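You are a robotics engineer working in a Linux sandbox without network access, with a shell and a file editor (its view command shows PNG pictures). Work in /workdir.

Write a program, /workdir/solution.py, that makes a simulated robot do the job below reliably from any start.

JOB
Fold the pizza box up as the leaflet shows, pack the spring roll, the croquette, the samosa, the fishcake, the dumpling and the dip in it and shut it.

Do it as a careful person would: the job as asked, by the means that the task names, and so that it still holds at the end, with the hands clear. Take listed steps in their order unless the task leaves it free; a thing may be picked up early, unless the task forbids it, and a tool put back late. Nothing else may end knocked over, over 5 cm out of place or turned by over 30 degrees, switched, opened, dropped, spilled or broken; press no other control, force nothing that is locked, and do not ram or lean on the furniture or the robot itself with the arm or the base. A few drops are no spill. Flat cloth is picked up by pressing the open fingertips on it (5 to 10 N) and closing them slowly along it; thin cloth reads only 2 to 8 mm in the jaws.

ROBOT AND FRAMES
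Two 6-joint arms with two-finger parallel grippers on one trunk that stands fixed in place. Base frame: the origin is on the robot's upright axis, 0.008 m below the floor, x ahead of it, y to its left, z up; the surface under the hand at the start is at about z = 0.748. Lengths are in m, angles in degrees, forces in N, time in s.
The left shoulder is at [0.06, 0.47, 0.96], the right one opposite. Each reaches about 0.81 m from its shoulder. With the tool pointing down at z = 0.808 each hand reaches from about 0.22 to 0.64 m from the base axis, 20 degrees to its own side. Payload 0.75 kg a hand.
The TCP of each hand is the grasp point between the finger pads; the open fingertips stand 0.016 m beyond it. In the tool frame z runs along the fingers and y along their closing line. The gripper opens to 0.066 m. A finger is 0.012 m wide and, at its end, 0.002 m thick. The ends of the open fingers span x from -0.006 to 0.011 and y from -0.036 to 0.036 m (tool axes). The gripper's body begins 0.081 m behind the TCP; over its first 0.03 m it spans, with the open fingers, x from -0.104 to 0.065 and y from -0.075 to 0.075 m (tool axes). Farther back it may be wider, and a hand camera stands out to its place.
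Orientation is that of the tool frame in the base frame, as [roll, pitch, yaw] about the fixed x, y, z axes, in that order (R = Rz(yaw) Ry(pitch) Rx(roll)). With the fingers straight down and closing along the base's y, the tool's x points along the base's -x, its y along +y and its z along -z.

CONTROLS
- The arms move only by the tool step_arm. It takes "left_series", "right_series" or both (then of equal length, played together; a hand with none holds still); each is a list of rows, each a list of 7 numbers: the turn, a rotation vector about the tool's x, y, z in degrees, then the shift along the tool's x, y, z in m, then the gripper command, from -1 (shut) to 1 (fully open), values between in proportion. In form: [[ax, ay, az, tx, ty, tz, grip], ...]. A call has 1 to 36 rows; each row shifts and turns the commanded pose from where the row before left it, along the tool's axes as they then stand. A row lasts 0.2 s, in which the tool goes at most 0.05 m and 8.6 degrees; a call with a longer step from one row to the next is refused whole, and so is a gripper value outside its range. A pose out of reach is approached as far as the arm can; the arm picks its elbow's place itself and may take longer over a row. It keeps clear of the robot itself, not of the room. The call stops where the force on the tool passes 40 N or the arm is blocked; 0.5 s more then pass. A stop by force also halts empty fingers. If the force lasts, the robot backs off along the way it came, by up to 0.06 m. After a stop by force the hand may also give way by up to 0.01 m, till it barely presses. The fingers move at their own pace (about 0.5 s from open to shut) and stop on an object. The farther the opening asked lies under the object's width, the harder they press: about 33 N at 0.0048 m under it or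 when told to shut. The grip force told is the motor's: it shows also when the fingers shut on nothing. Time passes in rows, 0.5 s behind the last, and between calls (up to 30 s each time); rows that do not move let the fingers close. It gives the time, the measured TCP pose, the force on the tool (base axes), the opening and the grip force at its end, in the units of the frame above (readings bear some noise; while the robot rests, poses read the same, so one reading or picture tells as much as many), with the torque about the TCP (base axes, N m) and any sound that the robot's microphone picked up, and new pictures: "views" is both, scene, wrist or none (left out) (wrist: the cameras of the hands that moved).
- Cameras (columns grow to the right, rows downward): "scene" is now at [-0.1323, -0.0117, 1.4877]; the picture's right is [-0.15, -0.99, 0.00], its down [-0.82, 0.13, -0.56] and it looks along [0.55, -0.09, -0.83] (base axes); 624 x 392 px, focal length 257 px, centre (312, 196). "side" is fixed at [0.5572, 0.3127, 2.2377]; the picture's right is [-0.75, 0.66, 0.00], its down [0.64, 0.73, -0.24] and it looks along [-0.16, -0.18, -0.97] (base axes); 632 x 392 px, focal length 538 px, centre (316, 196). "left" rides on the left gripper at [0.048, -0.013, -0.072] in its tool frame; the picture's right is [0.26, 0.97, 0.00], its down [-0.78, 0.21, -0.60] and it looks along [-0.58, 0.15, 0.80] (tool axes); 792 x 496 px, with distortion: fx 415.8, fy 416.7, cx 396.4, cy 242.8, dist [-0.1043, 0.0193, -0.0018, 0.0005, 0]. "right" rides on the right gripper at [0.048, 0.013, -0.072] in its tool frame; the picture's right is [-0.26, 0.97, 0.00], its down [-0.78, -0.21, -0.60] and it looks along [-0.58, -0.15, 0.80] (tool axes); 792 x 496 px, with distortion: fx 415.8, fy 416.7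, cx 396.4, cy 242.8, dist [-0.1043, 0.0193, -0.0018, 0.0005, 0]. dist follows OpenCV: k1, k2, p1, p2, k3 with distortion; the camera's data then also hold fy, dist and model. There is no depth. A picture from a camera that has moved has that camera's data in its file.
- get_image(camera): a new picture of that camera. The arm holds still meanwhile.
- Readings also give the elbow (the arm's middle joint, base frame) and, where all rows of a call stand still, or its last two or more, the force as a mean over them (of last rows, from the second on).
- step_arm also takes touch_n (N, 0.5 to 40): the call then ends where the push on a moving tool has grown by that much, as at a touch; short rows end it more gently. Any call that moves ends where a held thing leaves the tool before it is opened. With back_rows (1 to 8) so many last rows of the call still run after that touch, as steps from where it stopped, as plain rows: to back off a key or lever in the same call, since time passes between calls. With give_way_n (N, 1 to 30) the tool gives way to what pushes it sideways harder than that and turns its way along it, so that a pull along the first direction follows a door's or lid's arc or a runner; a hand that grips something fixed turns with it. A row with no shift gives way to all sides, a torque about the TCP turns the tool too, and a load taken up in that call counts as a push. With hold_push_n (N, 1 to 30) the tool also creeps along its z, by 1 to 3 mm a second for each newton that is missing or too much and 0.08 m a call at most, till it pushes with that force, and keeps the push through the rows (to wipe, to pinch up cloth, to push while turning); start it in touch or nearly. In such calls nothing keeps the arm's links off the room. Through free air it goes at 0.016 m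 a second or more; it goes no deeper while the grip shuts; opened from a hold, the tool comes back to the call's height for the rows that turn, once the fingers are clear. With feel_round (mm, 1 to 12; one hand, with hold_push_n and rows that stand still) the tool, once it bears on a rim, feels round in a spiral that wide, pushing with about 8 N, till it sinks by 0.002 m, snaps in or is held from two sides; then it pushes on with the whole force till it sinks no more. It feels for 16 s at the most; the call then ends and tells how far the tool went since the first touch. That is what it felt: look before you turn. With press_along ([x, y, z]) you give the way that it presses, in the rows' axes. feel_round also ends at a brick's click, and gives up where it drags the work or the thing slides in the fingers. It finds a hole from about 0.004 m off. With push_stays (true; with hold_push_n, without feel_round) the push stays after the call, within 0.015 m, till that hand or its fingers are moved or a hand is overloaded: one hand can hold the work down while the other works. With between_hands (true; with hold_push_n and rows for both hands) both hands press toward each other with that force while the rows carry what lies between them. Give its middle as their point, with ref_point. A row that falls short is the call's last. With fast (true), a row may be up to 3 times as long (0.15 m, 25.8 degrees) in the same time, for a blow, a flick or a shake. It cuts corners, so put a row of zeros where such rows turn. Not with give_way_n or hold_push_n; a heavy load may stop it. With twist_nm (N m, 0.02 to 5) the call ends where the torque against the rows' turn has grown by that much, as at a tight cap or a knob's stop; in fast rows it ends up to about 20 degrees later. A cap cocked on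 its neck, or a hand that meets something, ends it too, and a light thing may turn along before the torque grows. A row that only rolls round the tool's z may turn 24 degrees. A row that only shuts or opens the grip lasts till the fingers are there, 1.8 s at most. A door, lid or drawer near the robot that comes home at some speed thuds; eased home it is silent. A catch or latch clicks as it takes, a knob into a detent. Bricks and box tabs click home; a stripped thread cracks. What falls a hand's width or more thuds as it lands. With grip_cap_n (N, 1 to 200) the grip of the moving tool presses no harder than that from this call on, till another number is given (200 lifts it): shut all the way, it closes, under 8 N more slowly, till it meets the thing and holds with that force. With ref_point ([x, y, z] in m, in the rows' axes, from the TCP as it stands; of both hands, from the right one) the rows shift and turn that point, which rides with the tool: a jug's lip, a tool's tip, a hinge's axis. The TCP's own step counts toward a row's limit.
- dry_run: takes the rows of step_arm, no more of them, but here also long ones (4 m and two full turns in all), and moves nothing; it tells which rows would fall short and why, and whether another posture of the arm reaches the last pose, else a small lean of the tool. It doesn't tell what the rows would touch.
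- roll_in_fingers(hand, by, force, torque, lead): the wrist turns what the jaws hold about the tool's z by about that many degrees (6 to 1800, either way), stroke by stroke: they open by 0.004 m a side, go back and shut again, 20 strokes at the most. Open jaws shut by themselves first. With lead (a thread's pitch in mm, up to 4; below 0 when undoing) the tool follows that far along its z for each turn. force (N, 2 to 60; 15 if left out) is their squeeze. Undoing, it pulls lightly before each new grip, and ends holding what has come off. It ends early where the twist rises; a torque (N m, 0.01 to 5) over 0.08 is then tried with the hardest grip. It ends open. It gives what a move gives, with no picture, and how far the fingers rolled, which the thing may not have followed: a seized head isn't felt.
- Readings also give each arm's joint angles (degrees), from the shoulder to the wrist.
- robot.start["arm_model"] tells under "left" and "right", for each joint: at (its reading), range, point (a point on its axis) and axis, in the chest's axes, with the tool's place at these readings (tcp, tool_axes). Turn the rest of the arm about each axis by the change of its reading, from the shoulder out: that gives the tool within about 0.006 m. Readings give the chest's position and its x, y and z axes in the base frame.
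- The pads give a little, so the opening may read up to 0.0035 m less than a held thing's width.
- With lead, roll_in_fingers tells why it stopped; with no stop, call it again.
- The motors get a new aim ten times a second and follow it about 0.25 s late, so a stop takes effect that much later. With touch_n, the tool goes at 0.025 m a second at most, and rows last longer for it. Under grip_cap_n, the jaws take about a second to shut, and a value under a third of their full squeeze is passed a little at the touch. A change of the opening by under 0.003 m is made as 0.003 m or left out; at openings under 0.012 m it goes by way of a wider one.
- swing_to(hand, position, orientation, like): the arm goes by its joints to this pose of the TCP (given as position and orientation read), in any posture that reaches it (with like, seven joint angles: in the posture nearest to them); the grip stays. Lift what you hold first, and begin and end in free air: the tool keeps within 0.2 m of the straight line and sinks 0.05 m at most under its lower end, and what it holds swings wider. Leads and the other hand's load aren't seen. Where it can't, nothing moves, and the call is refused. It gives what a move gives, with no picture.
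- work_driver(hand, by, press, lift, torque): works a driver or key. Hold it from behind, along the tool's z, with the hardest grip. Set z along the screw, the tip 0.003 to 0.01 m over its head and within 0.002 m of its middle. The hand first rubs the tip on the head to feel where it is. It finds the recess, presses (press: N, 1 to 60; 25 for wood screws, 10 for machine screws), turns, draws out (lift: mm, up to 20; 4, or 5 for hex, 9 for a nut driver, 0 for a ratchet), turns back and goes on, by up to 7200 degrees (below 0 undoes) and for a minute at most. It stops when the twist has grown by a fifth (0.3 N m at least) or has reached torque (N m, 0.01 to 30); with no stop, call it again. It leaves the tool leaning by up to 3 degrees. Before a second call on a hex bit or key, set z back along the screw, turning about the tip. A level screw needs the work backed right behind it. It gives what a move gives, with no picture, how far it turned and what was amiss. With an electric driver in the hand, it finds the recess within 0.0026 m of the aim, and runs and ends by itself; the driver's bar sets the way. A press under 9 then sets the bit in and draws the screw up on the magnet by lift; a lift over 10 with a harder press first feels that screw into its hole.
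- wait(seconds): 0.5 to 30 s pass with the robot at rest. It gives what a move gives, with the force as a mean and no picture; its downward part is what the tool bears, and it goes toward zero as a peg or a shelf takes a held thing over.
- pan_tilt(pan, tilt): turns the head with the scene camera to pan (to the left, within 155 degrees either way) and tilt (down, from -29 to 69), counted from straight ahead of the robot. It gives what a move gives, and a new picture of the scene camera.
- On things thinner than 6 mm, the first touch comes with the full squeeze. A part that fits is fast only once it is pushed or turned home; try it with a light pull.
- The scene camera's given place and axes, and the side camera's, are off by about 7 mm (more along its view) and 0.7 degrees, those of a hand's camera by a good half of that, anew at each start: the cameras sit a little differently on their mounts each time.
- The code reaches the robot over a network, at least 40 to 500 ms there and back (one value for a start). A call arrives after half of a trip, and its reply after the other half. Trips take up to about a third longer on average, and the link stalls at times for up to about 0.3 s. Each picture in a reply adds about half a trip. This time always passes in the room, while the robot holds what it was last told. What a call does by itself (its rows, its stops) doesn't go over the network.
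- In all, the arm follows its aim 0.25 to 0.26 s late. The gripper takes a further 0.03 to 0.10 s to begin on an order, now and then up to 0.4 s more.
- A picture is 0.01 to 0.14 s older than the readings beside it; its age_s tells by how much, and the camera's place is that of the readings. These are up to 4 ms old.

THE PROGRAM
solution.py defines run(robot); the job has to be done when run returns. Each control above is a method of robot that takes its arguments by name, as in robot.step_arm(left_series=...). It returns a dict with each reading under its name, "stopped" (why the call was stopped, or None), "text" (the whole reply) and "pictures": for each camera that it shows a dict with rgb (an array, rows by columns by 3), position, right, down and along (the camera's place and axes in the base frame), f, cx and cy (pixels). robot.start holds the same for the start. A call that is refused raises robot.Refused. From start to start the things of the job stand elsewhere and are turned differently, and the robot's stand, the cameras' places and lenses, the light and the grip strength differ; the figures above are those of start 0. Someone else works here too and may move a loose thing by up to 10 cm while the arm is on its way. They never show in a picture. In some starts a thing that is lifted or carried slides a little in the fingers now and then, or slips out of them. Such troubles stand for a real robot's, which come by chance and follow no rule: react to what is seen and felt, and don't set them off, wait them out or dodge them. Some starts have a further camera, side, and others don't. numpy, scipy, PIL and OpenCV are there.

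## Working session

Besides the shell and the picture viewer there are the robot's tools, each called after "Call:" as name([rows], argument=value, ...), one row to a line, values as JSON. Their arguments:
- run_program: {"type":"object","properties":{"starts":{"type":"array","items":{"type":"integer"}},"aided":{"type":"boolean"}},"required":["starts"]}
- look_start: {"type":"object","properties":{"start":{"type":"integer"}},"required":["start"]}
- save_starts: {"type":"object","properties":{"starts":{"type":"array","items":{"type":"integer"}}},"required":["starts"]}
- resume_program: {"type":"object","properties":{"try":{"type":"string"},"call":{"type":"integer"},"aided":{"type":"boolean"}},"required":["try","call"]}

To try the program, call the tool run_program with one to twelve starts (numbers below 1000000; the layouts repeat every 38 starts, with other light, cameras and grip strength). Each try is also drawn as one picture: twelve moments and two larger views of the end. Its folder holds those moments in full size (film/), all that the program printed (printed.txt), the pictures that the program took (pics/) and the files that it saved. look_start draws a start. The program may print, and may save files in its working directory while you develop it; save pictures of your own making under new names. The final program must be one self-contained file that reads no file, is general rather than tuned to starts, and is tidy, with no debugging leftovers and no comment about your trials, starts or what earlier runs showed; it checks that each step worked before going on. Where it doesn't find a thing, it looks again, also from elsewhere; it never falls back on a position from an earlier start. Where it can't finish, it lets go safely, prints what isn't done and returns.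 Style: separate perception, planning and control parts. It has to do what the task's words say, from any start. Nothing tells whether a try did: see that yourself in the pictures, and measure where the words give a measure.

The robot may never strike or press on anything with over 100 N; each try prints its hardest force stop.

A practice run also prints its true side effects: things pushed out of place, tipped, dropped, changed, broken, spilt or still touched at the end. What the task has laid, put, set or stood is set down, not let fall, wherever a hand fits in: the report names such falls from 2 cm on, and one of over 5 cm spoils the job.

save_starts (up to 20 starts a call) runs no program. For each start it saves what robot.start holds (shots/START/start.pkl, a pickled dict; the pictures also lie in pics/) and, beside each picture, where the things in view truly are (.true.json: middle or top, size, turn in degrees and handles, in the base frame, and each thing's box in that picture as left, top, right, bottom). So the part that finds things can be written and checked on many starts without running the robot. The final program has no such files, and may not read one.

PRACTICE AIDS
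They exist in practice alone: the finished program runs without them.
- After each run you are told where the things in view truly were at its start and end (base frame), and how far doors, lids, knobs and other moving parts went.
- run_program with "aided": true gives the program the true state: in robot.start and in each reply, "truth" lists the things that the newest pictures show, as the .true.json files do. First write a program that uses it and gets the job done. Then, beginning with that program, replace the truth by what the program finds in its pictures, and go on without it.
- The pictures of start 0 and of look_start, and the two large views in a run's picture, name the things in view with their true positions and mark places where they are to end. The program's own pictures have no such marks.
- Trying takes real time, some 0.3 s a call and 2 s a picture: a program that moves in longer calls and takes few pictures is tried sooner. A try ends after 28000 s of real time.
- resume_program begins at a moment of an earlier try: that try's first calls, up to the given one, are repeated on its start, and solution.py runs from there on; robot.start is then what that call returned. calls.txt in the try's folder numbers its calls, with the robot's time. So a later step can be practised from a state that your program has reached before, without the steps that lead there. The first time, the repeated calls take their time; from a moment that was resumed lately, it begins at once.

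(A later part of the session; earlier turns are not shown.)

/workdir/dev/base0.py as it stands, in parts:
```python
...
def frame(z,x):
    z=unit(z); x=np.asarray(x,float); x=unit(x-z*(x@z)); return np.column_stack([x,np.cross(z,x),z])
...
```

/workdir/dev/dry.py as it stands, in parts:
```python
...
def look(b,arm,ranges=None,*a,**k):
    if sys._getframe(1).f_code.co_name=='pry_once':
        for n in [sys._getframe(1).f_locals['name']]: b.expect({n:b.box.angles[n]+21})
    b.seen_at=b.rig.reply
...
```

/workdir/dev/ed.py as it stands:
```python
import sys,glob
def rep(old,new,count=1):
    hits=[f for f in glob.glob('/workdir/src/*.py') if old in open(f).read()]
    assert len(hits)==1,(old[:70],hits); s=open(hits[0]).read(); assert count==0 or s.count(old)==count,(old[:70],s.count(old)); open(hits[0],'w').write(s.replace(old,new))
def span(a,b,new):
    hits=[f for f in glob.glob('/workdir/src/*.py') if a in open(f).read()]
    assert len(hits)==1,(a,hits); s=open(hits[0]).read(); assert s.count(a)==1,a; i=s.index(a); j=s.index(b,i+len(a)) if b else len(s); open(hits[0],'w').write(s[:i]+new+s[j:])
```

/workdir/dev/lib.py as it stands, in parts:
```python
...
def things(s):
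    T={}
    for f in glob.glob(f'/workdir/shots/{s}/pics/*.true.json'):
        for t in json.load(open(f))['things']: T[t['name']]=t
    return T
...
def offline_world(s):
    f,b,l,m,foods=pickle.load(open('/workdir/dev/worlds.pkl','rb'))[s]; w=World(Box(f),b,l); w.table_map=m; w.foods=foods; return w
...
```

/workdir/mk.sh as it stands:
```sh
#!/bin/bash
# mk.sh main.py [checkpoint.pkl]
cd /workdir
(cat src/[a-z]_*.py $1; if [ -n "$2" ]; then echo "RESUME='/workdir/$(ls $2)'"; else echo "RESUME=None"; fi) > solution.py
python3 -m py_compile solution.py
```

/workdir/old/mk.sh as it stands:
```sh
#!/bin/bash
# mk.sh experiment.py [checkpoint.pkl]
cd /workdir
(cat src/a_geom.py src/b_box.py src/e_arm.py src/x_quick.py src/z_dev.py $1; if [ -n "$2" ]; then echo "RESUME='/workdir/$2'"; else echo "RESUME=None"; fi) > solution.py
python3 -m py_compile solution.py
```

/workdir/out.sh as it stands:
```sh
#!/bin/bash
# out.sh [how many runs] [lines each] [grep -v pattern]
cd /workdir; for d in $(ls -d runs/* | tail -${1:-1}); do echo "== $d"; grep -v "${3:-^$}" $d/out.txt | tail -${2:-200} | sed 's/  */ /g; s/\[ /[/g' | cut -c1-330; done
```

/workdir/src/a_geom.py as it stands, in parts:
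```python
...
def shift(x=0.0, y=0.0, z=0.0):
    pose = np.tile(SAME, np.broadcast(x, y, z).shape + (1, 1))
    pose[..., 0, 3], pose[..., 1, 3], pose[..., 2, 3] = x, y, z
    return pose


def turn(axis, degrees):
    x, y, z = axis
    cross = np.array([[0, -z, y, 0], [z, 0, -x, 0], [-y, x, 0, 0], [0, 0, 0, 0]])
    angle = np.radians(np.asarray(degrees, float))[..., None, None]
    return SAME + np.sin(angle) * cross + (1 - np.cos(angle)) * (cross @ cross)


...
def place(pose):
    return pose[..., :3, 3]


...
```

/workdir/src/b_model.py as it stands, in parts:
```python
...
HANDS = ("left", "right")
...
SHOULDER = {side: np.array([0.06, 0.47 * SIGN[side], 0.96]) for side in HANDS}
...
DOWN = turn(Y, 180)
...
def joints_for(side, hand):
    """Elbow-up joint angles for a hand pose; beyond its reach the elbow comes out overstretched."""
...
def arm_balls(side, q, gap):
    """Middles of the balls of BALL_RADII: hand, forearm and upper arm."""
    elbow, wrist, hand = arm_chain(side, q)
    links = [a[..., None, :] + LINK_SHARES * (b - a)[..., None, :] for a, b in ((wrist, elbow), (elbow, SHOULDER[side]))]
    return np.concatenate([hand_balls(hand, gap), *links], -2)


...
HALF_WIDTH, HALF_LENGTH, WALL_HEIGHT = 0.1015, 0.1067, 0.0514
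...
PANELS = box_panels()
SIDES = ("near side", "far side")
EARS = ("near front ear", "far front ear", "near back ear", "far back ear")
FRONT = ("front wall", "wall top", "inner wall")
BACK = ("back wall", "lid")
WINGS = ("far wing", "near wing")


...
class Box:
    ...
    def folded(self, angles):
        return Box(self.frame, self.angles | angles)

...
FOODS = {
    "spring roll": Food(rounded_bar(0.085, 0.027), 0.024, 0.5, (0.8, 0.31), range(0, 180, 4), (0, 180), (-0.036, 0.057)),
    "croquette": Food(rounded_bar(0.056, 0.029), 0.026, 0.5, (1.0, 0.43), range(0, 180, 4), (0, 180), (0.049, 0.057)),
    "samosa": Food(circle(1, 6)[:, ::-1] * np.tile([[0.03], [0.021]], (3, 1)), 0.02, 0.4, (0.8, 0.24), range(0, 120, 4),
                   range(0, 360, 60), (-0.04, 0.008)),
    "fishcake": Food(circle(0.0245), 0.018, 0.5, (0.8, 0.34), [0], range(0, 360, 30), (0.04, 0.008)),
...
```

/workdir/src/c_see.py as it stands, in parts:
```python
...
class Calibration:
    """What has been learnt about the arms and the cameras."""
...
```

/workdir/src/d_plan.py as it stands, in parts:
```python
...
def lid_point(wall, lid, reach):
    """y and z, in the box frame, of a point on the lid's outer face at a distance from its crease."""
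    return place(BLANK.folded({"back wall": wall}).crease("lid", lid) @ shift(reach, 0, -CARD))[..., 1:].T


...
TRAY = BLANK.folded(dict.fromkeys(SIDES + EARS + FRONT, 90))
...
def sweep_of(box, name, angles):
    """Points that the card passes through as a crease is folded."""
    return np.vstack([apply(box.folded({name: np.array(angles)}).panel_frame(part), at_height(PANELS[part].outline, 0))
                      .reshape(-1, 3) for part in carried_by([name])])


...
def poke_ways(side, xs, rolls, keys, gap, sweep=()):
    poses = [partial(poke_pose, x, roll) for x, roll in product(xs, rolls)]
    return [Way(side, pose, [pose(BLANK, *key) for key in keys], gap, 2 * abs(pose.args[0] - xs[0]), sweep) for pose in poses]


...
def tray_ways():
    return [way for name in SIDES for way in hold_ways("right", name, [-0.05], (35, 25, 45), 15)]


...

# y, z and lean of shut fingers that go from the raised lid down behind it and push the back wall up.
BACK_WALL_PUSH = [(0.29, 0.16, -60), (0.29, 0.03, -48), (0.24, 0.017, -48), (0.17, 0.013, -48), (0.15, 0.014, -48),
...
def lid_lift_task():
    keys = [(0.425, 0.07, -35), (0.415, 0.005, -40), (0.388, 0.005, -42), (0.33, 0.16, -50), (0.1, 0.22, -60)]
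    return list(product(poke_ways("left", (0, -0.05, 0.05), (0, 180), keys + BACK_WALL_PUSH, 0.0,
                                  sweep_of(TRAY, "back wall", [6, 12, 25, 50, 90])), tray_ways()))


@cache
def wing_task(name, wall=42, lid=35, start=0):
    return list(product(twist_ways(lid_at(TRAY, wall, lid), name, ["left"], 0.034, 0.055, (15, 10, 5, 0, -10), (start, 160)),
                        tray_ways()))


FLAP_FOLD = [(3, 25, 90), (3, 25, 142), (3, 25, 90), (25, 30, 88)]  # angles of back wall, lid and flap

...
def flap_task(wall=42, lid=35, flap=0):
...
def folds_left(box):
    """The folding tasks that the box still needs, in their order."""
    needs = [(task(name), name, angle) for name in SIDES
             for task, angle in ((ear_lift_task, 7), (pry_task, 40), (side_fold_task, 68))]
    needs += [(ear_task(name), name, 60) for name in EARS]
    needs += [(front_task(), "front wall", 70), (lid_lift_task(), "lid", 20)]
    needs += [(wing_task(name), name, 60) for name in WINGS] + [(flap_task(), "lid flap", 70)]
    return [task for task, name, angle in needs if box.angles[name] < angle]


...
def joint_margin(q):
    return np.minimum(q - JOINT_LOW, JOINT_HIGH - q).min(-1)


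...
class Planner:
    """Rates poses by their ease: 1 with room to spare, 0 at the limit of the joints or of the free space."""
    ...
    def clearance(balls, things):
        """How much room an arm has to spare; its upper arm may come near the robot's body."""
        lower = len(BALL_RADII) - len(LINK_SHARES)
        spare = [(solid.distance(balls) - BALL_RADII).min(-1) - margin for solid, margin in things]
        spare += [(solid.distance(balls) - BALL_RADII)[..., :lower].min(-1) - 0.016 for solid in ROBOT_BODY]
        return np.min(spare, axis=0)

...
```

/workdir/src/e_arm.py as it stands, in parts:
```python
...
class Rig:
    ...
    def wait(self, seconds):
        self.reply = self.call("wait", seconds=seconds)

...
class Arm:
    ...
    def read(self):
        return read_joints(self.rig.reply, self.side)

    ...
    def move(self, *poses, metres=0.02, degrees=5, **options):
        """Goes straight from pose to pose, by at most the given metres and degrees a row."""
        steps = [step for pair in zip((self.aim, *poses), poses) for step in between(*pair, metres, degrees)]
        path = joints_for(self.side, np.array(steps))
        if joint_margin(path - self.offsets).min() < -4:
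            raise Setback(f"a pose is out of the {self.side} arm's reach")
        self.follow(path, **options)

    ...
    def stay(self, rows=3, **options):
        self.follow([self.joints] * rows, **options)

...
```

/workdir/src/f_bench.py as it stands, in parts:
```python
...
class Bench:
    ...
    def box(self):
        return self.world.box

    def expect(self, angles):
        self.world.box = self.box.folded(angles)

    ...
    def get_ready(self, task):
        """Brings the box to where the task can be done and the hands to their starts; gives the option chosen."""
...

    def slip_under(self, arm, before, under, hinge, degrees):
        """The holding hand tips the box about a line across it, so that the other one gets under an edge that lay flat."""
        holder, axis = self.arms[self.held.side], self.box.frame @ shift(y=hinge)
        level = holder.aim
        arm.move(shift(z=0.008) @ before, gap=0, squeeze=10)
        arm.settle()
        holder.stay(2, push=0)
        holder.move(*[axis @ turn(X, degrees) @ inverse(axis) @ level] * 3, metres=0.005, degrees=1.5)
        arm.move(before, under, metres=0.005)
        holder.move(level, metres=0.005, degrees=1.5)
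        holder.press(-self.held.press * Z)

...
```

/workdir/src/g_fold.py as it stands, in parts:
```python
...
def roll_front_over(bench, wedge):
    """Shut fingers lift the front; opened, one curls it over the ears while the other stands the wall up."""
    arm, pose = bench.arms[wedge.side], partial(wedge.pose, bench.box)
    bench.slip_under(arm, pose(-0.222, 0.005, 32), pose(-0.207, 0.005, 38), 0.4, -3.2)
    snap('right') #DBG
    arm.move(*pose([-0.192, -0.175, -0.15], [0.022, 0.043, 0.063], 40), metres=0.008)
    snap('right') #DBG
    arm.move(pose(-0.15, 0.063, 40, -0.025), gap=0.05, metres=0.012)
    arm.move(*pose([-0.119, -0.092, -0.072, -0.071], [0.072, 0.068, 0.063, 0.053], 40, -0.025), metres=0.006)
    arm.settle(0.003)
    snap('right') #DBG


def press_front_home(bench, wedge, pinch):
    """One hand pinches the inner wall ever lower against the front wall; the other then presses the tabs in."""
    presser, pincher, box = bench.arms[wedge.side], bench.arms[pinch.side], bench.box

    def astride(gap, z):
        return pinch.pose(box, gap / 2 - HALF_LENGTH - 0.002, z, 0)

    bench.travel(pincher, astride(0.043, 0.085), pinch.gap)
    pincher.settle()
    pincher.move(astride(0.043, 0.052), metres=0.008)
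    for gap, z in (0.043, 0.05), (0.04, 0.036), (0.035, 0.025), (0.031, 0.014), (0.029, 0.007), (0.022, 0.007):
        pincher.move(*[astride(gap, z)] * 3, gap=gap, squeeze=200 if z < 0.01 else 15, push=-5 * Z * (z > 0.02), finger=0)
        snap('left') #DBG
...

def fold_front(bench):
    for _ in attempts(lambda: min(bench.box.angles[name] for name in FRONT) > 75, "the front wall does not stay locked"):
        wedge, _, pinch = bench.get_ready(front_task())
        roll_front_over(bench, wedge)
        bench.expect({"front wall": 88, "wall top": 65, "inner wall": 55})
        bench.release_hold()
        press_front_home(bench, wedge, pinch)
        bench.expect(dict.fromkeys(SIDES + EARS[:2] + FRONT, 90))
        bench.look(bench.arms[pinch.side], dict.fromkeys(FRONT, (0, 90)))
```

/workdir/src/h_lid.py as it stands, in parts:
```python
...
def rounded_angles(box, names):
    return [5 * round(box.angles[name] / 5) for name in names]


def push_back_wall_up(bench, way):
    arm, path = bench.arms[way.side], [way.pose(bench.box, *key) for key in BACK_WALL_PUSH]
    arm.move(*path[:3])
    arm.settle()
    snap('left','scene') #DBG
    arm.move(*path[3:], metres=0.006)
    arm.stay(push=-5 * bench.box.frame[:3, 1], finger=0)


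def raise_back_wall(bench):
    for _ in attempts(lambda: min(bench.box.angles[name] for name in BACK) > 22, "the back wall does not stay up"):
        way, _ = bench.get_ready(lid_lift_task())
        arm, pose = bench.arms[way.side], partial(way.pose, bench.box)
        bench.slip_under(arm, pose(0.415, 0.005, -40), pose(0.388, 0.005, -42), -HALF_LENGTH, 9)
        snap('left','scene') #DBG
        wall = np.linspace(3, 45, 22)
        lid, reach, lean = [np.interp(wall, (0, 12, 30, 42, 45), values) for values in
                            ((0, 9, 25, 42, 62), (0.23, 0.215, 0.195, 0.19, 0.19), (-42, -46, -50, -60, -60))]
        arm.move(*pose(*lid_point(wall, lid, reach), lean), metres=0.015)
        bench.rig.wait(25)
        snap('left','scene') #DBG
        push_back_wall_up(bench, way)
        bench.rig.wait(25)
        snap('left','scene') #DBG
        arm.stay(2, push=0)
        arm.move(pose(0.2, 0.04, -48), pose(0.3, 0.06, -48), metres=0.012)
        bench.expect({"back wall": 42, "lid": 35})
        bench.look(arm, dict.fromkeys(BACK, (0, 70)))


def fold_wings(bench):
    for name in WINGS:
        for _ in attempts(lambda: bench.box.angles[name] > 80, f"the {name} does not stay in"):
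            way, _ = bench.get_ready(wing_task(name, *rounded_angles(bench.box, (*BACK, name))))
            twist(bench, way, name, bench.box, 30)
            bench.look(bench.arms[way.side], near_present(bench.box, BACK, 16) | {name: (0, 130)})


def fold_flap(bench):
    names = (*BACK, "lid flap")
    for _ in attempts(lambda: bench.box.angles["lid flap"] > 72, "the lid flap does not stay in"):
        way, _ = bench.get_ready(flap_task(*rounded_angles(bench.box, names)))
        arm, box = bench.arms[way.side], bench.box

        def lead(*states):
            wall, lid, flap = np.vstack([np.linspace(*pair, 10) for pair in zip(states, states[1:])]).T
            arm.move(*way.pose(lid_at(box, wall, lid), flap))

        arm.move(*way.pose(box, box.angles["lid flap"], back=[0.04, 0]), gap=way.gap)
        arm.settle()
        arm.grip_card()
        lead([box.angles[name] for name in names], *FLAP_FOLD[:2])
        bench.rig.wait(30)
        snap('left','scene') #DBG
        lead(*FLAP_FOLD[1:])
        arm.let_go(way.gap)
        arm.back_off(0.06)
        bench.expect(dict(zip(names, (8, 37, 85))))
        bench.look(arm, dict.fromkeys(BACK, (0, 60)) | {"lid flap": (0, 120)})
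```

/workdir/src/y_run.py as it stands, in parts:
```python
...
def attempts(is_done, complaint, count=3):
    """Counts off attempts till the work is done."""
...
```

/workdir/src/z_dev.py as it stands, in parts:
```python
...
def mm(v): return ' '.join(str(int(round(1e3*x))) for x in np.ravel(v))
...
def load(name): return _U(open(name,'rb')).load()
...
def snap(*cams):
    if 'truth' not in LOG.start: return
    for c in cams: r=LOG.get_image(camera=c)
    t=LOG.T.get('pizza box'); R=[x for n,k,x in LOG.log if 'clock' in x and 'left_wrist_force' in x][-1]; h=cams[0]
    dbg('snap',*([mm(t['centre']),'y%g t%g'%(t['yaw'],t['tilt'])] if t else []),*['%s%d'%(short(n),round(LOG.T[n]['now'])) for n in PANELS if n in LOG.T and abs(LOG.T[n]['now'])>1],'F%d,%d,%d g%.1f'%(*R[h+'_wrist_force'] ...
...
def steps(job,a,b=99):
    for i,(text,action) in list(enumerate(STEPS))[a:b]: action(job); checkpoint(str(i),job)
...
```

```bash
cd /workdir; cat > /tmp/e.py <<'E'
exec(open('/workdir/dev/ed.py').read())
span('# y, z and lean of shut fingers that go from the raised lid','@cache\ndef wing_task','''def behind_lid(wall, lid, flap):
    """y, z and lean of shut fingers that get under the lid's edge, stand it up and go down behind it."""
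    edge = PANELS["lid"].width + PANELS["lid flap"].width * max(np.cos(np.radians(flap)), 0)
    totals = np.linspace(max(wall + lid - 8, 2), max(wall + lid - 8, 93), 10)
    y, z = lid_point(wall, totals - wall, np.linspace(edge - 0.016, 0.185, 10))
    leans = np.interp(totals, (0, 25), (-42, -60))
    crease_y, crease_z = lid_point(wall, 90, 0)
    return [(y[0] + 0.04, max(z[0] + 0.02, 0.07), leans[0]), *zip(y, z, leans),
            (crease_y - 0.003, crease_z + 0.06, -60), (crease_y + 0.022, 0.035, -55), (0.185, 0.005, -48)]


BACK_WALL_PUSH = [(0.138, 0.005, -48), (0.137, 0.02, -48), (0.123, 0.032, -48), (0.11, 0.036, -48)]


def back_wall_ways(wall, lid, flap):
    keys = behind_lid(wall, lid, flap) + BACK_WALL_PUSH
    return poke_ways("left", (0, -0.05, 0.05), (0, 180), keys[:1] + keys[1:11:3] + keys[11:], 0.0,
                     sweep_of(TRAY.folded({"back wall": wall, "lid flap": flap}), "lid", np.linspace(lid, 90 - wall, 8)))


@cache
def back_wall_task(wall=0, lid=0, flap=0):
    return list(product(back_wall_ways(wall, lid, flap), tray_ways()))


''')
rep('(lid_lift_task(), "lid", 20)','(back_wall_task(), "lid", 15)')
rep('FLAP_FOLD = [(3, 25, 90), (3, 25, 142), (3, 25, 90), (25, 30, 88)]','FLAP_FOLD = [(18, 22, 90), (18, 22, 142), (18, 22, 90), (25, 33, 88)]')
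span('def push_back_wall_up','def fold_wings','''def raise_back_wall(bench):
    """The lid's crease is the softer one, so the fingers have to push on the back wall itself."""
    for _ in attempts(lambda: bench.box.angles["back wall"] > 17, "the back wall does not stay up"):
        angles = rounded_angles(bench.box, LID)
        way, _ = bench.get_ready(back_wall_task(*angles))
        arm, pose = bench.arms[way.side], partial(way.pose, bench.box)
        path, push = pose(*np.transpose(behind_lid(*angles))), pose(*np.transpose(BACK_WALL_PUSH))
        if sum(angles[:2]) < 10:
            bench.slip_under(arm, pose([0.415, 0.388], 0.005, -42), -HALF_LENGTH, 9)
        arm.move(*path[1:-1], gap=0, squeeze=10)
        snap('left','scene') #DBG
        bench.slip_under(arm, [path[-1], *push[:2]], -HALF_LENGTH, 12)
        snap('left','scene') #DBG
        arm.move(*push[2:], metres=0.006)
        arm.stay(push=-5 * bench.box.frame[:3, 1], finger=0)
        bench.rig.wait(25)
        snap('left','scene') #DBG
        arm.stay(2, push=0)
        arm.move(pose(0.2, 0.036, -48), pose(0.3, 0.045, -52), metres=0.012)
        bench.expect({"back wall": 48, "lid": 40})
        bench.look(arm, dict.fromkeys(BACK, (0, 70)))


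''')
rep('''    names = (*BACK, "lid flap")
    for _ in attempts(lambda: bench.box.angles["lid flap"]''','''    for _ in attempts(lambda: bench.box.angles["lid flap"]''')
rep('flap_task(*rounded_angles(bench.box, names))','flap_task(*rounded_angles(bench.box, LID))')
rep('lead([box.angles[name] for name in names]','lead([box.angles[name] for name in LID]')
rep('dict(zip(names, (8, 37, 85)))','dict(zip(LID, (25, 37, 85)))')
rep('BACK = ("back wall", "lid")\n','BACK = ("back wall", "lid")\nLID = (*BACK, "lid flap")\n')
rep('def slip_under(self, arm, before, under, hinge, degrees)','def slip_under(self, arm, path, hinge, degrees)')
rep('shift(z=0.008) @ before','shift(z=0.008) @ path[0]')
rep('''        arm.move(before, under, metres=0.005)
''','''        snap(holder.side,'scene') #DBG
        arm.move(*path, metres=0.005)
        snap(arm.side,'scene') #DBG
''')
rep('pose(-0.222, 0.005, 32), pose(-0.207, 0.005, 38), 0.4','pose([-0.222, -0.207], 0.005, [32, 38]), 0.4')
rep('''        press_front_home(bench, wedge, pinch)
        bench.expect(dict.fromkeys(SIDES + EARS[:2] + FRONT, 90))
        bench.look(bench.arms[pinch.side], dict.fromkeys(FRONT, (0, 90)))
''','''        press_front_home(bench, wedge, pinch)
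        bench.expect(locked)
        bench.look(bench.arms[pinch.side], dict.fromkeys(FRONT, (0, 90)))
    bench.expect(locked)
''')
rep('''def fold_front(bench):
''','''def fold_front(bench):
    locked = dict.fromkeys(SIDES + EARS[:2] + FRONT, 90)
''')
E
python3 /tmp/e.py; cat > /tmp/main.py <<'E'
def main(job): job.expect(dict.fromkeys(FRONT,90)); steps(job,4,7)
E
./mk.sh /tmp/main.py runs/068_start23/ck_3.pkl; python3 dev/dry.py
```

```text
[8] ready l[0,0] r[ns,0.05,35,-1]
ck 4 915
[29] ready l[fwg,0.055,75,1,0.034] r[ns,0.05,35,-1]
[37] ready l[nwg,-0.055,-75,-1,0.034] r[ns,0.05,35,-1]
ck 5 1017
[45] ready l[lf,0,0,1,0.025] r[ns,0.05,35,-1]
ck 6 1073
dry ok 53 0.4
```

Call:
resume_program(try="068_start23", call=514, aided=true)

```text
start 23: the program ran to its end; ended at 1119 s after 119 calls; force stops 0; side effects: pizza box left side is still touched; picture: runs/069_start23/film.png
truly, at the start (base frame, m): pizza box middle [0.434, 0.171, 0.741], turned -9.0 degrees; spring roll middle [0.429, -0.179, 0.762], turned -102.0 degrees; pizza box inside top [0.435, 0.173, 0.743], turned -9.0 degrees; croquette middle [0.484, -0.236, 0.763], turned -111.0 degrees; samosa middle [0.521, -0.157, 0.76], turned -96.0 degrees; fishcake middle [0.559, -0.262, 0.759], turned -106.0 degrees; dumpling middle [0.597, -0.184, 0.763], turned -114.0 degrees; dip middle [0.653, -0.242, 0.765], turned -91.0 degrees; pizza box left front ear middle [0.288, 0.061, 0.741], turned to -0.0 degrees (shut 90.0, open 0.0); pizza box front wall middle [0.413, 0.04, 0.741], turned to -0.0 degrees (shut 90.0, open 0.0); pizza box wall top middle [0.409, 0.012, 0.741], turned to -0.0 degrees (shut 90.0, open 0.0); pizza box left side middle [0.309, 0.191, 0.741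], turned to 0.0 degrees (shut 90.0, open 0.0); pizza box inner wall middle [0.404, -0.016, 0.741], turned to 0.0 degrees (shut 90.0, open 0.0); pizza box right front ear middle [0.538, 0.02, 0.741], turned to -0.0 degrees (shut 90.0, open 0.0); pizza box right side middle [0.56, 0.151, 0.741], turned to 0.0 degrees (shut 90.0, open 0.0); pizza box left back ear middle [0.33, 0.321, 0.741], turned to 0.0 degrees (shut 90.0, open 0.0)
truly, at the end (base frame, m): pizza box middle [0.381, 0.219, 0.742], turned -2.0 degrees; spring roll middle [0.429, -0.179, 0.762], turned -102.0 degrees; pizza box inside top [0.381, 0.22, 0.743], turned -2.0 degrees; croquette middle [0.484, -0.236, 0.763], turned -111.0 degrees; samosa middle [0.521, -0.157, 0.76], turned -96.0 degrees; fishcake middle [0.559, -0.262, 0.759], turned -106.0 degrees; dumpling middle [0.597, -0.184, 0.763], turned -114.0 degrees; dip middle [0.653, -0.242, 0.765], turned -91.0 degrees; pizza box left front ear middle [0.305, 0.118, 0.767], turned to 89.6 degrees (shut 90.0, open 0.0); pizza box left side middle [0.28, 0.223, 0.767], turned to 89.7 degrees (shut 90.0, open 0.0); pizza box inner wall middle [0.377, 0.119, 0.768], turned to 88.7 degrees (shut 90.0, open 0.0); pizza box wall top middle [0.377, 0.115, 0.793], turned to 90.5 degrees (shut 90.0, open 0.0); pizza box front wall middle [0.377, 0.112, 0.768], turned to 89.4 degrees (shut 90.0, open 0.0); pizza box lid flap middle [0.393, 0.524, 0.903], turned to 86.4 degrees (shut 90.0, open 0.0); pizza box left back ear middle [0.312, 0.323, 0.767], turned to 92.8 degrees (shut 90.0, open 0.0); pizza box right front ear middle [0.449, 0.112, 0.768], turned to 89.6 degrees (shut 90.0, open 0.0)
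truly, parts that move: pizza box left front ear turns from 90 (shut) to 0 (open) degrees: -0 at the start, -0 to 115.9 on the way, 89.6 at the end; pizza box front wall turns from 90 (shut) to 0 (open) degrees: -0 at the start, -0 to 91.4 on the way, 89.4 at the end; pizza box wall top turns from 90 (shut) to 0 (open) degrees: -0 at the start, -0.2 to 98.2 on the way, 90.5 at the end; pizza box left side turns from 90 (shut) to 0 (open) degrees: 0 at the start, 0 to 91.5 on the way, 89.7 at the end; pizza box inner wall turns from 90 (shut) to 0 (open) degrees: 0 at the start, 0 to 108 on the way, 88.7 at the end; pizza box right front ear turns from 90 (shut) to 0 (open) degrees: -0 at the start, -0 to 104.1 on the way, 89.6 at the end; pizza box right side turns from 90 (shut) to 0 (open) degrees: 0 at the start, 0 to 91.5 on the way, 89.2 at the end; pizza box left back ear turns from 90 (shut) to 0 (open) degrees: 0 at the start, 0 to 92.9 on the way, 92.8 at the end
```

```bash
cd /workdir; ./out.sh 1
```

```text
== runs/069_start23
[520] look 0 box 384 221 y-0.6 err 5 -1 2 -0.6 t0
[530] look 1 box 386 222 y-0.8 err 6 -1 2 -0.8 t0
[530] ready l[0,0] r[ns,0.05,35,-1]
[537] snap 380 219 757 y0 t8 fw89 wt90 iw89 l-2 ns89 nfe90 nbe93 F3,8,-4 g1.9
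[540] snap 380 219 757 y0 t8 fw89 wt90 iw89 l-2 ns89 nfe90 nbe93 F3,3,-2 g0.0
[546] snap 383 220 741 y-1 t0 fw89 wt90 iw89 bw46 l12 ns89 nfe90 fbe93 F-3,0,3 g0.0
[553] snap 382 217 761 y0 t11 fw89 wt90 iw89 bw29 l8 ns89 nfe90 nbe93 F3,7,-4 g1.9
[556] snap 385 215 763 y-1 t9 fw89 wt90 iw89 bw46 ns89 nfe90 nbe93 fbe93 F2,1,-5 g0.0
[561] snap 384 219 741 y-2 t0 fw89 wt90 iw89 bw61 ns89 nfe90 nbe93 fbe93 F2,2,-4 g0.0
[566] snap 384 219 742 y-2 t0 wt90 iw89 bw86 l6 ns89 nfe90 nbe93 fbe93 F1,4,-3 g0.0
[572] look 2 box 388 210 y-1.4 err 4 -9 2 0.6 t0 bw=23 l=17/5
[572] CK 4 t=924 real=133
[578] look 3 box 387 196 y-1.8 err 3 -23 2 0.2 t0
[578] ready l[fwg,0.055,80,-1,0.034] r[ns,0.05,35,-1]
[593] look 4 box 384 213 y-1.7 err 4 -7 -2 0.3 t2 bw=27 l=11/1 fwg=81/80
[598] look 5 box 385 217 y-1.9 err 5 -3 -2 0.1 t2
[598] ready l[nwg,-0.055,-75,1,0.034] r[ns,0.05,35,-1]
[611] look 6 box 386 213 y-1.6 err 6 -7 1 0.4 t1 bw=29 l=7 nwg=90/88
[611] CK 5 t=1051 real=303
[616] look 7 box 387 217 y-1.9 err 7 -3 1 0.1 t0
[616] ready l[lf,0,0,1,0.025] r[ns,0.05,35,-1]
[626] snap 381 218 741 y-3 t0 fw89 wt90 iw89 l6 lf144 ns90 nfe90 fwg80 F-1,7,6 g1.9
[633] look 8 box 386 218 y-2.6 err 5 -1 1 -0.6 t0 bw=30 l=6 lf=86/86
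[633] CK 6 t=1118 real=396
[633] CK end t=1118 real=396
```

```bash
cd /workdir; cat dev/lk.py; cat dev/lib.py; cat dev/reg.py; rm -f /tmp/m.png; python3 dev/lk.py 069_start23 0.6 2 3 4
```

```text
exec(open('/workdir/dev/lib.py').read())
d=rundir(sys.argv[1]); cal,w,looks=load(d+'/looks.pkl'); ims=[]; sc=float(sys.argv[2])
for i in sys.argv[3:]:
    i,_,c=i.partition(':'); l=looks[int(i)]; w.box=Box(*(l['result'] or (l['frame'],l['angles'])))
    ims+=[overlay(revive(d,v,cal),w,names=PANELS,scale=sc) for k,v in enumerate(l['views']) if not c or str(k) in c]
sheet(ims,min(3,len(ims)))
import pickle,json,glob,sys,time,os
for f in sorted(glob.glob('/workdir/src/[a-y]_*.py')): exec(compile(open(f).read(),f,'exec'))
np.set_printoptions(precision=3,suppress=True,linewidth=200)
def things(s):
    T={}
    for f in glob.glob(f'/workdir/shots/{s}/pics/*.true.json'):
        for t in json.load(open(f))['things']: T[t['name']]=t
    return T
def overlay(view,world,eye=None,names=PARTS,scale=1.0):
    eye=view.eye if eye is None else eye; im=np.clip(view.colour[...,::-1]*view.calibration.gains[view.camera][::-1]*190,0,255).astype(np.uint8).copy(); im[view.hidden,0]=110
    e=match_edges(view,eye,world,names,0.002,3); uv=view.project(moved(part_frames(world)[e.parts],e.points),eye); im=cv2.resize(im,None,fx=scale,fy=scale,interpolation=cv2.INTER_AREA)
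    for p,w in zip((uv+0.5)*scale-0.5,e.weights): cv2.circle(im,np.int32(p*16).tolist(),20,(0,0,255) if w==0 else (0,255,0) if w==1 else (255,255,0),-1,16,4)
    return im
def sheet(ims,cols,out='/tmp/m.png',labels=None):
    h=max(i.shape[0] for i in ims);w=max(i.shape[1] for i in ims); S=np.zeros((h*((len(ims)+cols-1)//cols),w*cols,3),np.uint8)
    for k,i in enumerate(ims):
        S[k//cols*h:,k%cols*w:][:i.shape[0],:i.shape[1]]=i
        if labels: cv2.putText(S,str(labels[k]),(k%cols*w+3,k//cols*h+14),0,0.5,(0,255,255),1,16)
    cv2.imwrite(out,S)
exec(compile(open('/workdir/src/z_dev.py').read(),'/workdir/src/z_dev.py','exec'))
def rundir(n): return sorted(glob.glob(f'/workdir/runs/{n}*'))[0] if '_' not in str(n) else '/workdir/runs/%s_start%s'%tuple(n.split('_'))
def revive(d,l,cal):
    v=View.__new__(View); v.camera=l['camera']; v.calibration=cal; v.picture=l['picture']|{'rgb':cv2.imread(d+'/'+l['picture']['file'])[...,::-1]}; v.joints=l['joints']; v.gaps=l['gaps']; v.hidden=v.robot_mask()
    colour=cv2.GaussianBlur(v.picture["rgb"].astype(np.float32),(0,0),1.0)+3; v.colour=colour/np.percentile(colour[...,0][~v.hidden],80); return v
def offline_world(s):
    f,b,l,m,foods=pickle.load(open('/workdir/dev/worlds.pkl','rb'))[s]; w=World(Box(f),b,l); w.table_map=m; w.foods=foods; return w
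def plan_pic(w,boxes,k=0.75):
    im=np.uint8(np.dstack([w.table_map[0]>0,w.table_map[1]>0,w.table_map[0]>0])*200).copy(); P=lambda F,o:[np.int32(TABLE_GRID.cells(apply(F,at_height(o,0)))[:,::-1])]
    im[:45]//=2; cv2.fillPoly(im,P(w.board,BOARD_OUTLINE),(150,80,30)); cv2.fillPoly(im,P(w.leaflet,rectangle(.0965,.21)+(.0965,0)),(0,200,255))
    for n,F in w.foods.items(): cv2.fillPoly(im,P(F,FOODS[n].outline),(255,255,255))
    for b,c in zip(boxes,[(0,0,0),(0,0,255),(255,0,0),(255,0,255),(0,120,0),(0,120,120)]*3):
        for n,F in zip(PANELS,b.frames): cv2.polylines(im,P(F,PANELS[n].outline),True,c)
    return cv2.resize(im[::-1,::-1][30:,40:340],None,fx=k,fy=k,interpolation=cv2.INTER_AREA)
exec(open('/workdir/dev/lib.py').read())
from multiprocessing import Pool
_fb=fit_box; SH=[]
def fit_box(*a,**k):
    r=_fb(*a,**k); SH.append(round(r[1],2)); return r
def one(a):
    r,i=a; d=rundir(r); cal,w,looks=load(d+'/looks.pkl'); l=looks[i]; w.box=Box(l['frame'],l['angles']); views=[revive(d,v,cal) for v in l['views']]; SH.clear(); t=time.time(); T=l['truth']
    try: b=track_box(views,w,l['ranges'])
    except Setback as e: return r,i,'FAIL '+str(e),list(SH),time.time()-t
    bad=''
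    for n in l['ranges']:
        if n in T and abs(T[n]['now']-b.angles[n])>4: bad+=' %s=%d/%d'%(short(n),b.angles[n],T[n]['now'])
    if 'pizza box' in T:
        e=(place(b.frame)-T['pizza box']['centre'])[:2]; e0=np.median([(place(k['result'][0])-k['truth']['pizza box']['centre'])[:2] for k in looks if k['result'] and 'pizza box' in k['truth']],0)
        if np.linalg.norm(e-e0)>0.0035: bad+=' pos '+mm(e-e0)
    return r,i,bad,list(SH),time.time()-t
if __name__=='__main__':
    J=[]
    for a in sys.argv[1:]:
        r,_,k=a.partition(':'); n=len(load(rundir(r)+'/looks.pkl')[2]); J+=[(r,i) for i in (eval('np.r_[%s]'%k) if k else range(n))]
    R=Pool(2).map(one,J,1)
    for r,i,bad,sh,t in R:
        if bad or len(R)<12: print(r,i,bad,*sh)
    print(len(R),'looks; share pct',np.percentile([max(x[3]) for x in R if not x[2]] or [0],[0,10,50,90]),'time %.1f'%np.mean([x[4] for x in R]))Traceback (most recent call last):
  File "/workdir/dev/lk.py", line 2, in <module>
    d=rundir(sys.argv[1]); cal,w,looks=load(d+'/looks.pkl'); ims=[]; sc=float(sys.argv[2])
                                       ~~~~^^^^^^^^^^^^^^^^
  File "/workdir/src/z_dev.py", line 33, in load
    def load(name): return _U(open(name,'rb')).load()
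                              ~~~~^^^^^^^^^^^
FileNotFoundError: [Errno 2] No such file or directory: '/workdir/runs/069_startstart23/looks.pkl'
```

View /tmp/m.png

```text
The path /tmp/m.png does not exist. Please provide a valid path.
```

```bash
cd /workdir; rm -f /tmp/m.png; python3 dev/lk.py 069_23 0.6 2 3 4
```

```text
(no output)
```

View /tmp/m.png

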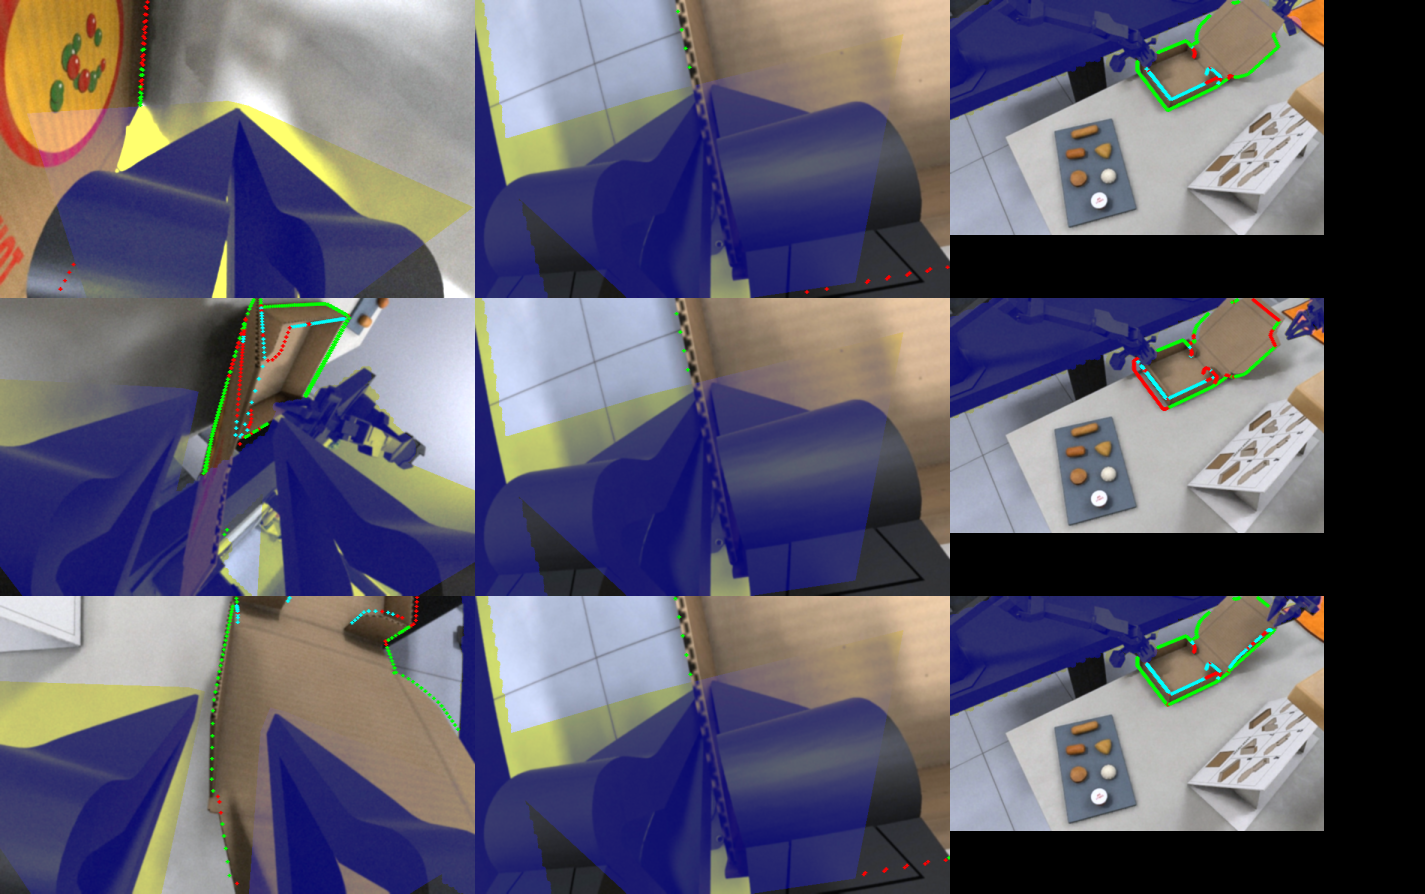

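```bash
cd /workdir; cat dev/worlds.py; cat > /tmp/f.py <<'E'
exec(open('/workdir/dev/lib.py').read())
for s in range(38):
    w=offline_world(s); P=Planner(w,Calibration()); out='%d b%s'%(s,mm(place(w.board)[:2]/10))
    for name in FOODS:
        F=w.foods.pop(name); f=FOODS[name]
        yaw,pitch,roll=np.reshape(np.meshgrid(list(f.grips),np.arange(-50,51,5),(0,-10,10,-20,20) if len(f.grips)==2 else (0,)),(3,-1))
        G=F@shift(z=0.011)@turn(Z,yaw)@turn(Y,pitch)@turn(X,roll)@DOWN@shift(z=np.where(roll==0,0.005,0.001))
        r=[]
        for side in HANDS[::-1]:
            th=[(a,m-0.004) for a,m in P.things()]; del th[1]
            q=joints_for(side,G); q2=joints_for(side,shift(z=0.06)@G)
            ok=(np.minimum(joint_margin(q),joint_margin(q2))>2)&(P.clearance(arm_balls(side,q,0.045 if len(f.grips)==2 else 0.064),th)>0.002)
            r.append(int(abs(pitch[ok]).min()) if ok.any() else 99)
        if r[0]>15: out+=' %s(%.2f) R%d L%d'%(name[:3],np.linalg.norm((place(F)-SHOULDER['right'])[:2]),*r)
    print(out,end=' | ')
E
python3 /tmp/f.py; python3 - <<'E'
import json,glob
T={}
for f in glob.glob('/workdir/shots/8/pics/*.true.json'):
    for t in json.load(open(f))['things']: T[t['name']]=t
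print()
for n,t in T.items():
    if 'pizza box' not in n: print({k:v for k,v in t.items() if k!='box'})
E
```

```text
exec(open('/workdir/dev/lib.py').read())
from multiprocessing import Pool
src=open('/workdir/src/c_see.py').read(); exec(src[src.index('def find_things'):src.index('def map_table')].replace('0.33','-9'))
def one(s):
    r=pickle.load(open(f'/workdir/shots/{s}/start.pkl','rb')); cal=Calibration(); V=[View(r,c,cal) for c in CAMERAS]; F={v.camera:match_fingers([v]) for v in V[:2]}; V=[View(r,c,cal) for c in CAMERAS]; T=things(s); b=T['pizza box']; c=T.get('chopping board'); z=b['centre'][2]-0.0015
    if c is None: learn_table_colour(V); B=find_things(V,z).board; c=dict(centre=place(B),yaw=yaw_of(B))
    w=World(Box(flat_pose(*b['centre'],b['yaw'])),flat_pose(*c['centre'][:2],z,c['yaw']),None)
    c2=Calibration(); v2=View(r|{'pictures':{'scene':r['pictures']['side']}},'scene',c2); learn_table_colour([v2]+[View(r,c,c2) for c in HANDS],w); learn_table_colour(V,w); best=[]
    for VV in ([v2],[V[2]],V+[v2],V[:2]):
        try: w.leaflet=find_things(VV,z).leaflet
        except Setback: continue
        best.append((np.concatenate([match_edges(v,v.eye,w,['leaflet'],0.012,1).weights for v in (V[0],V[2],v2)]).sum(),w.leaflet))
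    sc,w.leaflet=max(best,key=lambda p:p[0]); w.table_map=map_table(V+[v2],w); foods={n:flat_pose(*T[n]['centre'][:2],z+0.01,T[n]['yaw']) for n in FOODS if n in T}
    if s in(0,9,16,19,21,22,23,31,32): print(s,mm(place(w.leaflet)[:2]),round(yaw_of(w.leaflet)-b['yaw']),round(sc,1),len(foods),end=' | ',flush=True)
    return w.box.frame,w.board,w.leaflet,w.table_map,foods
if __name__=='__main__':
    cv2.setNumThreads(1); R=Pool(2).map(one,range(38),1); pickle.dump(R,open('/workdir/dev/worlds.pkl','wb'))
0 b49 -23 | 1 b50 -18 | 2 b45 -16 | 3 b54 -28 | 4 b52 -30 | 5 b51 -13 | 6 b41 -14 | 7 b37 -16 | 8 b51 -22 | 9 b44 -32 | 10 b38 -16 | 11 b45 -25 | 12 b44 -12 | 13 b41 -14 | 14 b38 -12 | 15 b36 -19 | 16 b43 -30 | 17 b44 -24 | 18 b43 -18 | 19 b56 -24 | 20 b41 -12 | 21 b52 -22 | 22 b50 -22 | 23 b52 -20 | 24 b55 -24 | 25 b38 -22 | 26 b50 -25 | 27 b47 -20 | 28 b49 -28 | 29 b57 -29 | 30 b54 -21 dip(0.66) R25 L99 | 31 b38 -31 | 32 b54 -31 | 33 b40 -26 | 34 b42 -26 | 35 b50 -30 | 36 b40 -38 | 37 b42 -7 | 
{'name': 'spring roll', 'centre': [0.392, -0.221, 0.765], 'size': [0.085, 0.027, 0.024], 'yaw': -85.0, 'tilt': 0, 'foot_top_z': [0.753, 0.777]}
{'name': 'croquette', 'centre': [0.461, -0.26, 0.766], 'size': [0.056, 0.029, 0.026], 'yaw': -94.0, 'tilt': 0, 'foot_top_z': [0.753, 0.779]}
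{'name': 'samosa', 'centre': [0.474, -0.174, 0.763], 'size': [0.052, 0.051, 0.02], 'yaw': -79.0, 'tilt': 0, 'foot_top_z': [0.753, 0.774]}
{'name': 'fishcake', 'centre': [0.541, -0.264, 0.762], 'size': [0.048, 0.047, 0.018], 'yaw': -89.0, 'tilt': 0, 'foot_top_z': [0.753, 0.771]}
{'name': 'dumpling', 'centre': [0.554, -0.179, 0.766], 'size': [0.044, 0.044, 0.026], 'yaw': -97.0, 'tilt': 0, 'foot_top_z': [0.753, 0.779]}
{'name': 'dip', 'centre': [0.625, -0.218, 0.769], 'size': [0.044, 0.044, 0.031], 'yaw': -74.0, 'tilt': 0, 'foot_top_z': [0.753, 0.784]}
{'name': 'chopping board', 'centre': [0.51, -0.219, 0.748], 'size': [0.19, 0.31, 0.01], 'yaw': -89.0, 'tilt': 0, 'foot_top_z': [0.743, 0.753]}
```

```bash
cd /workdir; ls shots | wc -l; cat > /tmp/f.py <<'E'
exec(open('/workdir/dev/lib.py').read())
for s in sorted(map(int,os.listdir('shots'))):
    T=things(s); d=[np.linalg.norm((T[n]['centre']-SHOULDER['right'])[:2]) for n in FOODS if n in T]; P=np.array([T[n]['centre'] for n in FOODS if n in T])
    print(s,len(d),'%.2f-%.2f'%(min(d),max(d)),'%d'%(1e3*np.sort(cdist(P,P),1)[:,1].min()),end=' | ')
E
python3 /tmp/f.py
```

```text
40
0 6 0.43-0.56 78 | 1 6 0.48-0.57 79 | 2 6 0.42-0.58 78 | 3 6 0.43-0.61 79 | 4 6 0.42-0.58 78 | 5 6 0.52-0.61 79 | 6 6 0.40-0.57 78 | 7 6 0.35-0.53 78 | 8 6 0.41-0.62 79 | 9 6 0.36-0.46 78 | 10 6 0.39-0.51 78 | 11 6 0.34-0.56 78 | 12 6 0.43-0.62 78 | 13 6 0.42-0.55 78 | 14 6 0.41-0.55 79 | 15 6 0.36-0.46 78 | 16 6 0.36-0.46 78 | 17 6 0.33-0.56 79 | 18 6 0.38-0.58 79 | 19 6 0.46-0.67 79 | 20 6 0.44-0.54 78 | 21 6 0.40-0.63 79 | 22 6 0.47-0.57 78 | 23 6 0.47-0.64 79 | 24 6 0.44-0.65 79 | 25 6 0.34-0.49 78 | 26 6 0.43-0.55 78 | 27 6 0.45-0.53 79 | 28 6 0.35-0.58 78 | 29 6 0.43-0.66 78 | 30 6 0.43-0.66 78 | 31 6 0.30-0.42 78 | 32 6 0.41-0.61 79 | 33 6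 0.34-0.49 78 | 34 6 0.31-0.53 79 | 35 6 0.41-0.53 79 | 36 6 0.25-0.46 78 | 37 6 0.47-0.62 79 | 38 6 0.43-0.56 78 | 39 6 0.48-0.57 79 | 
```

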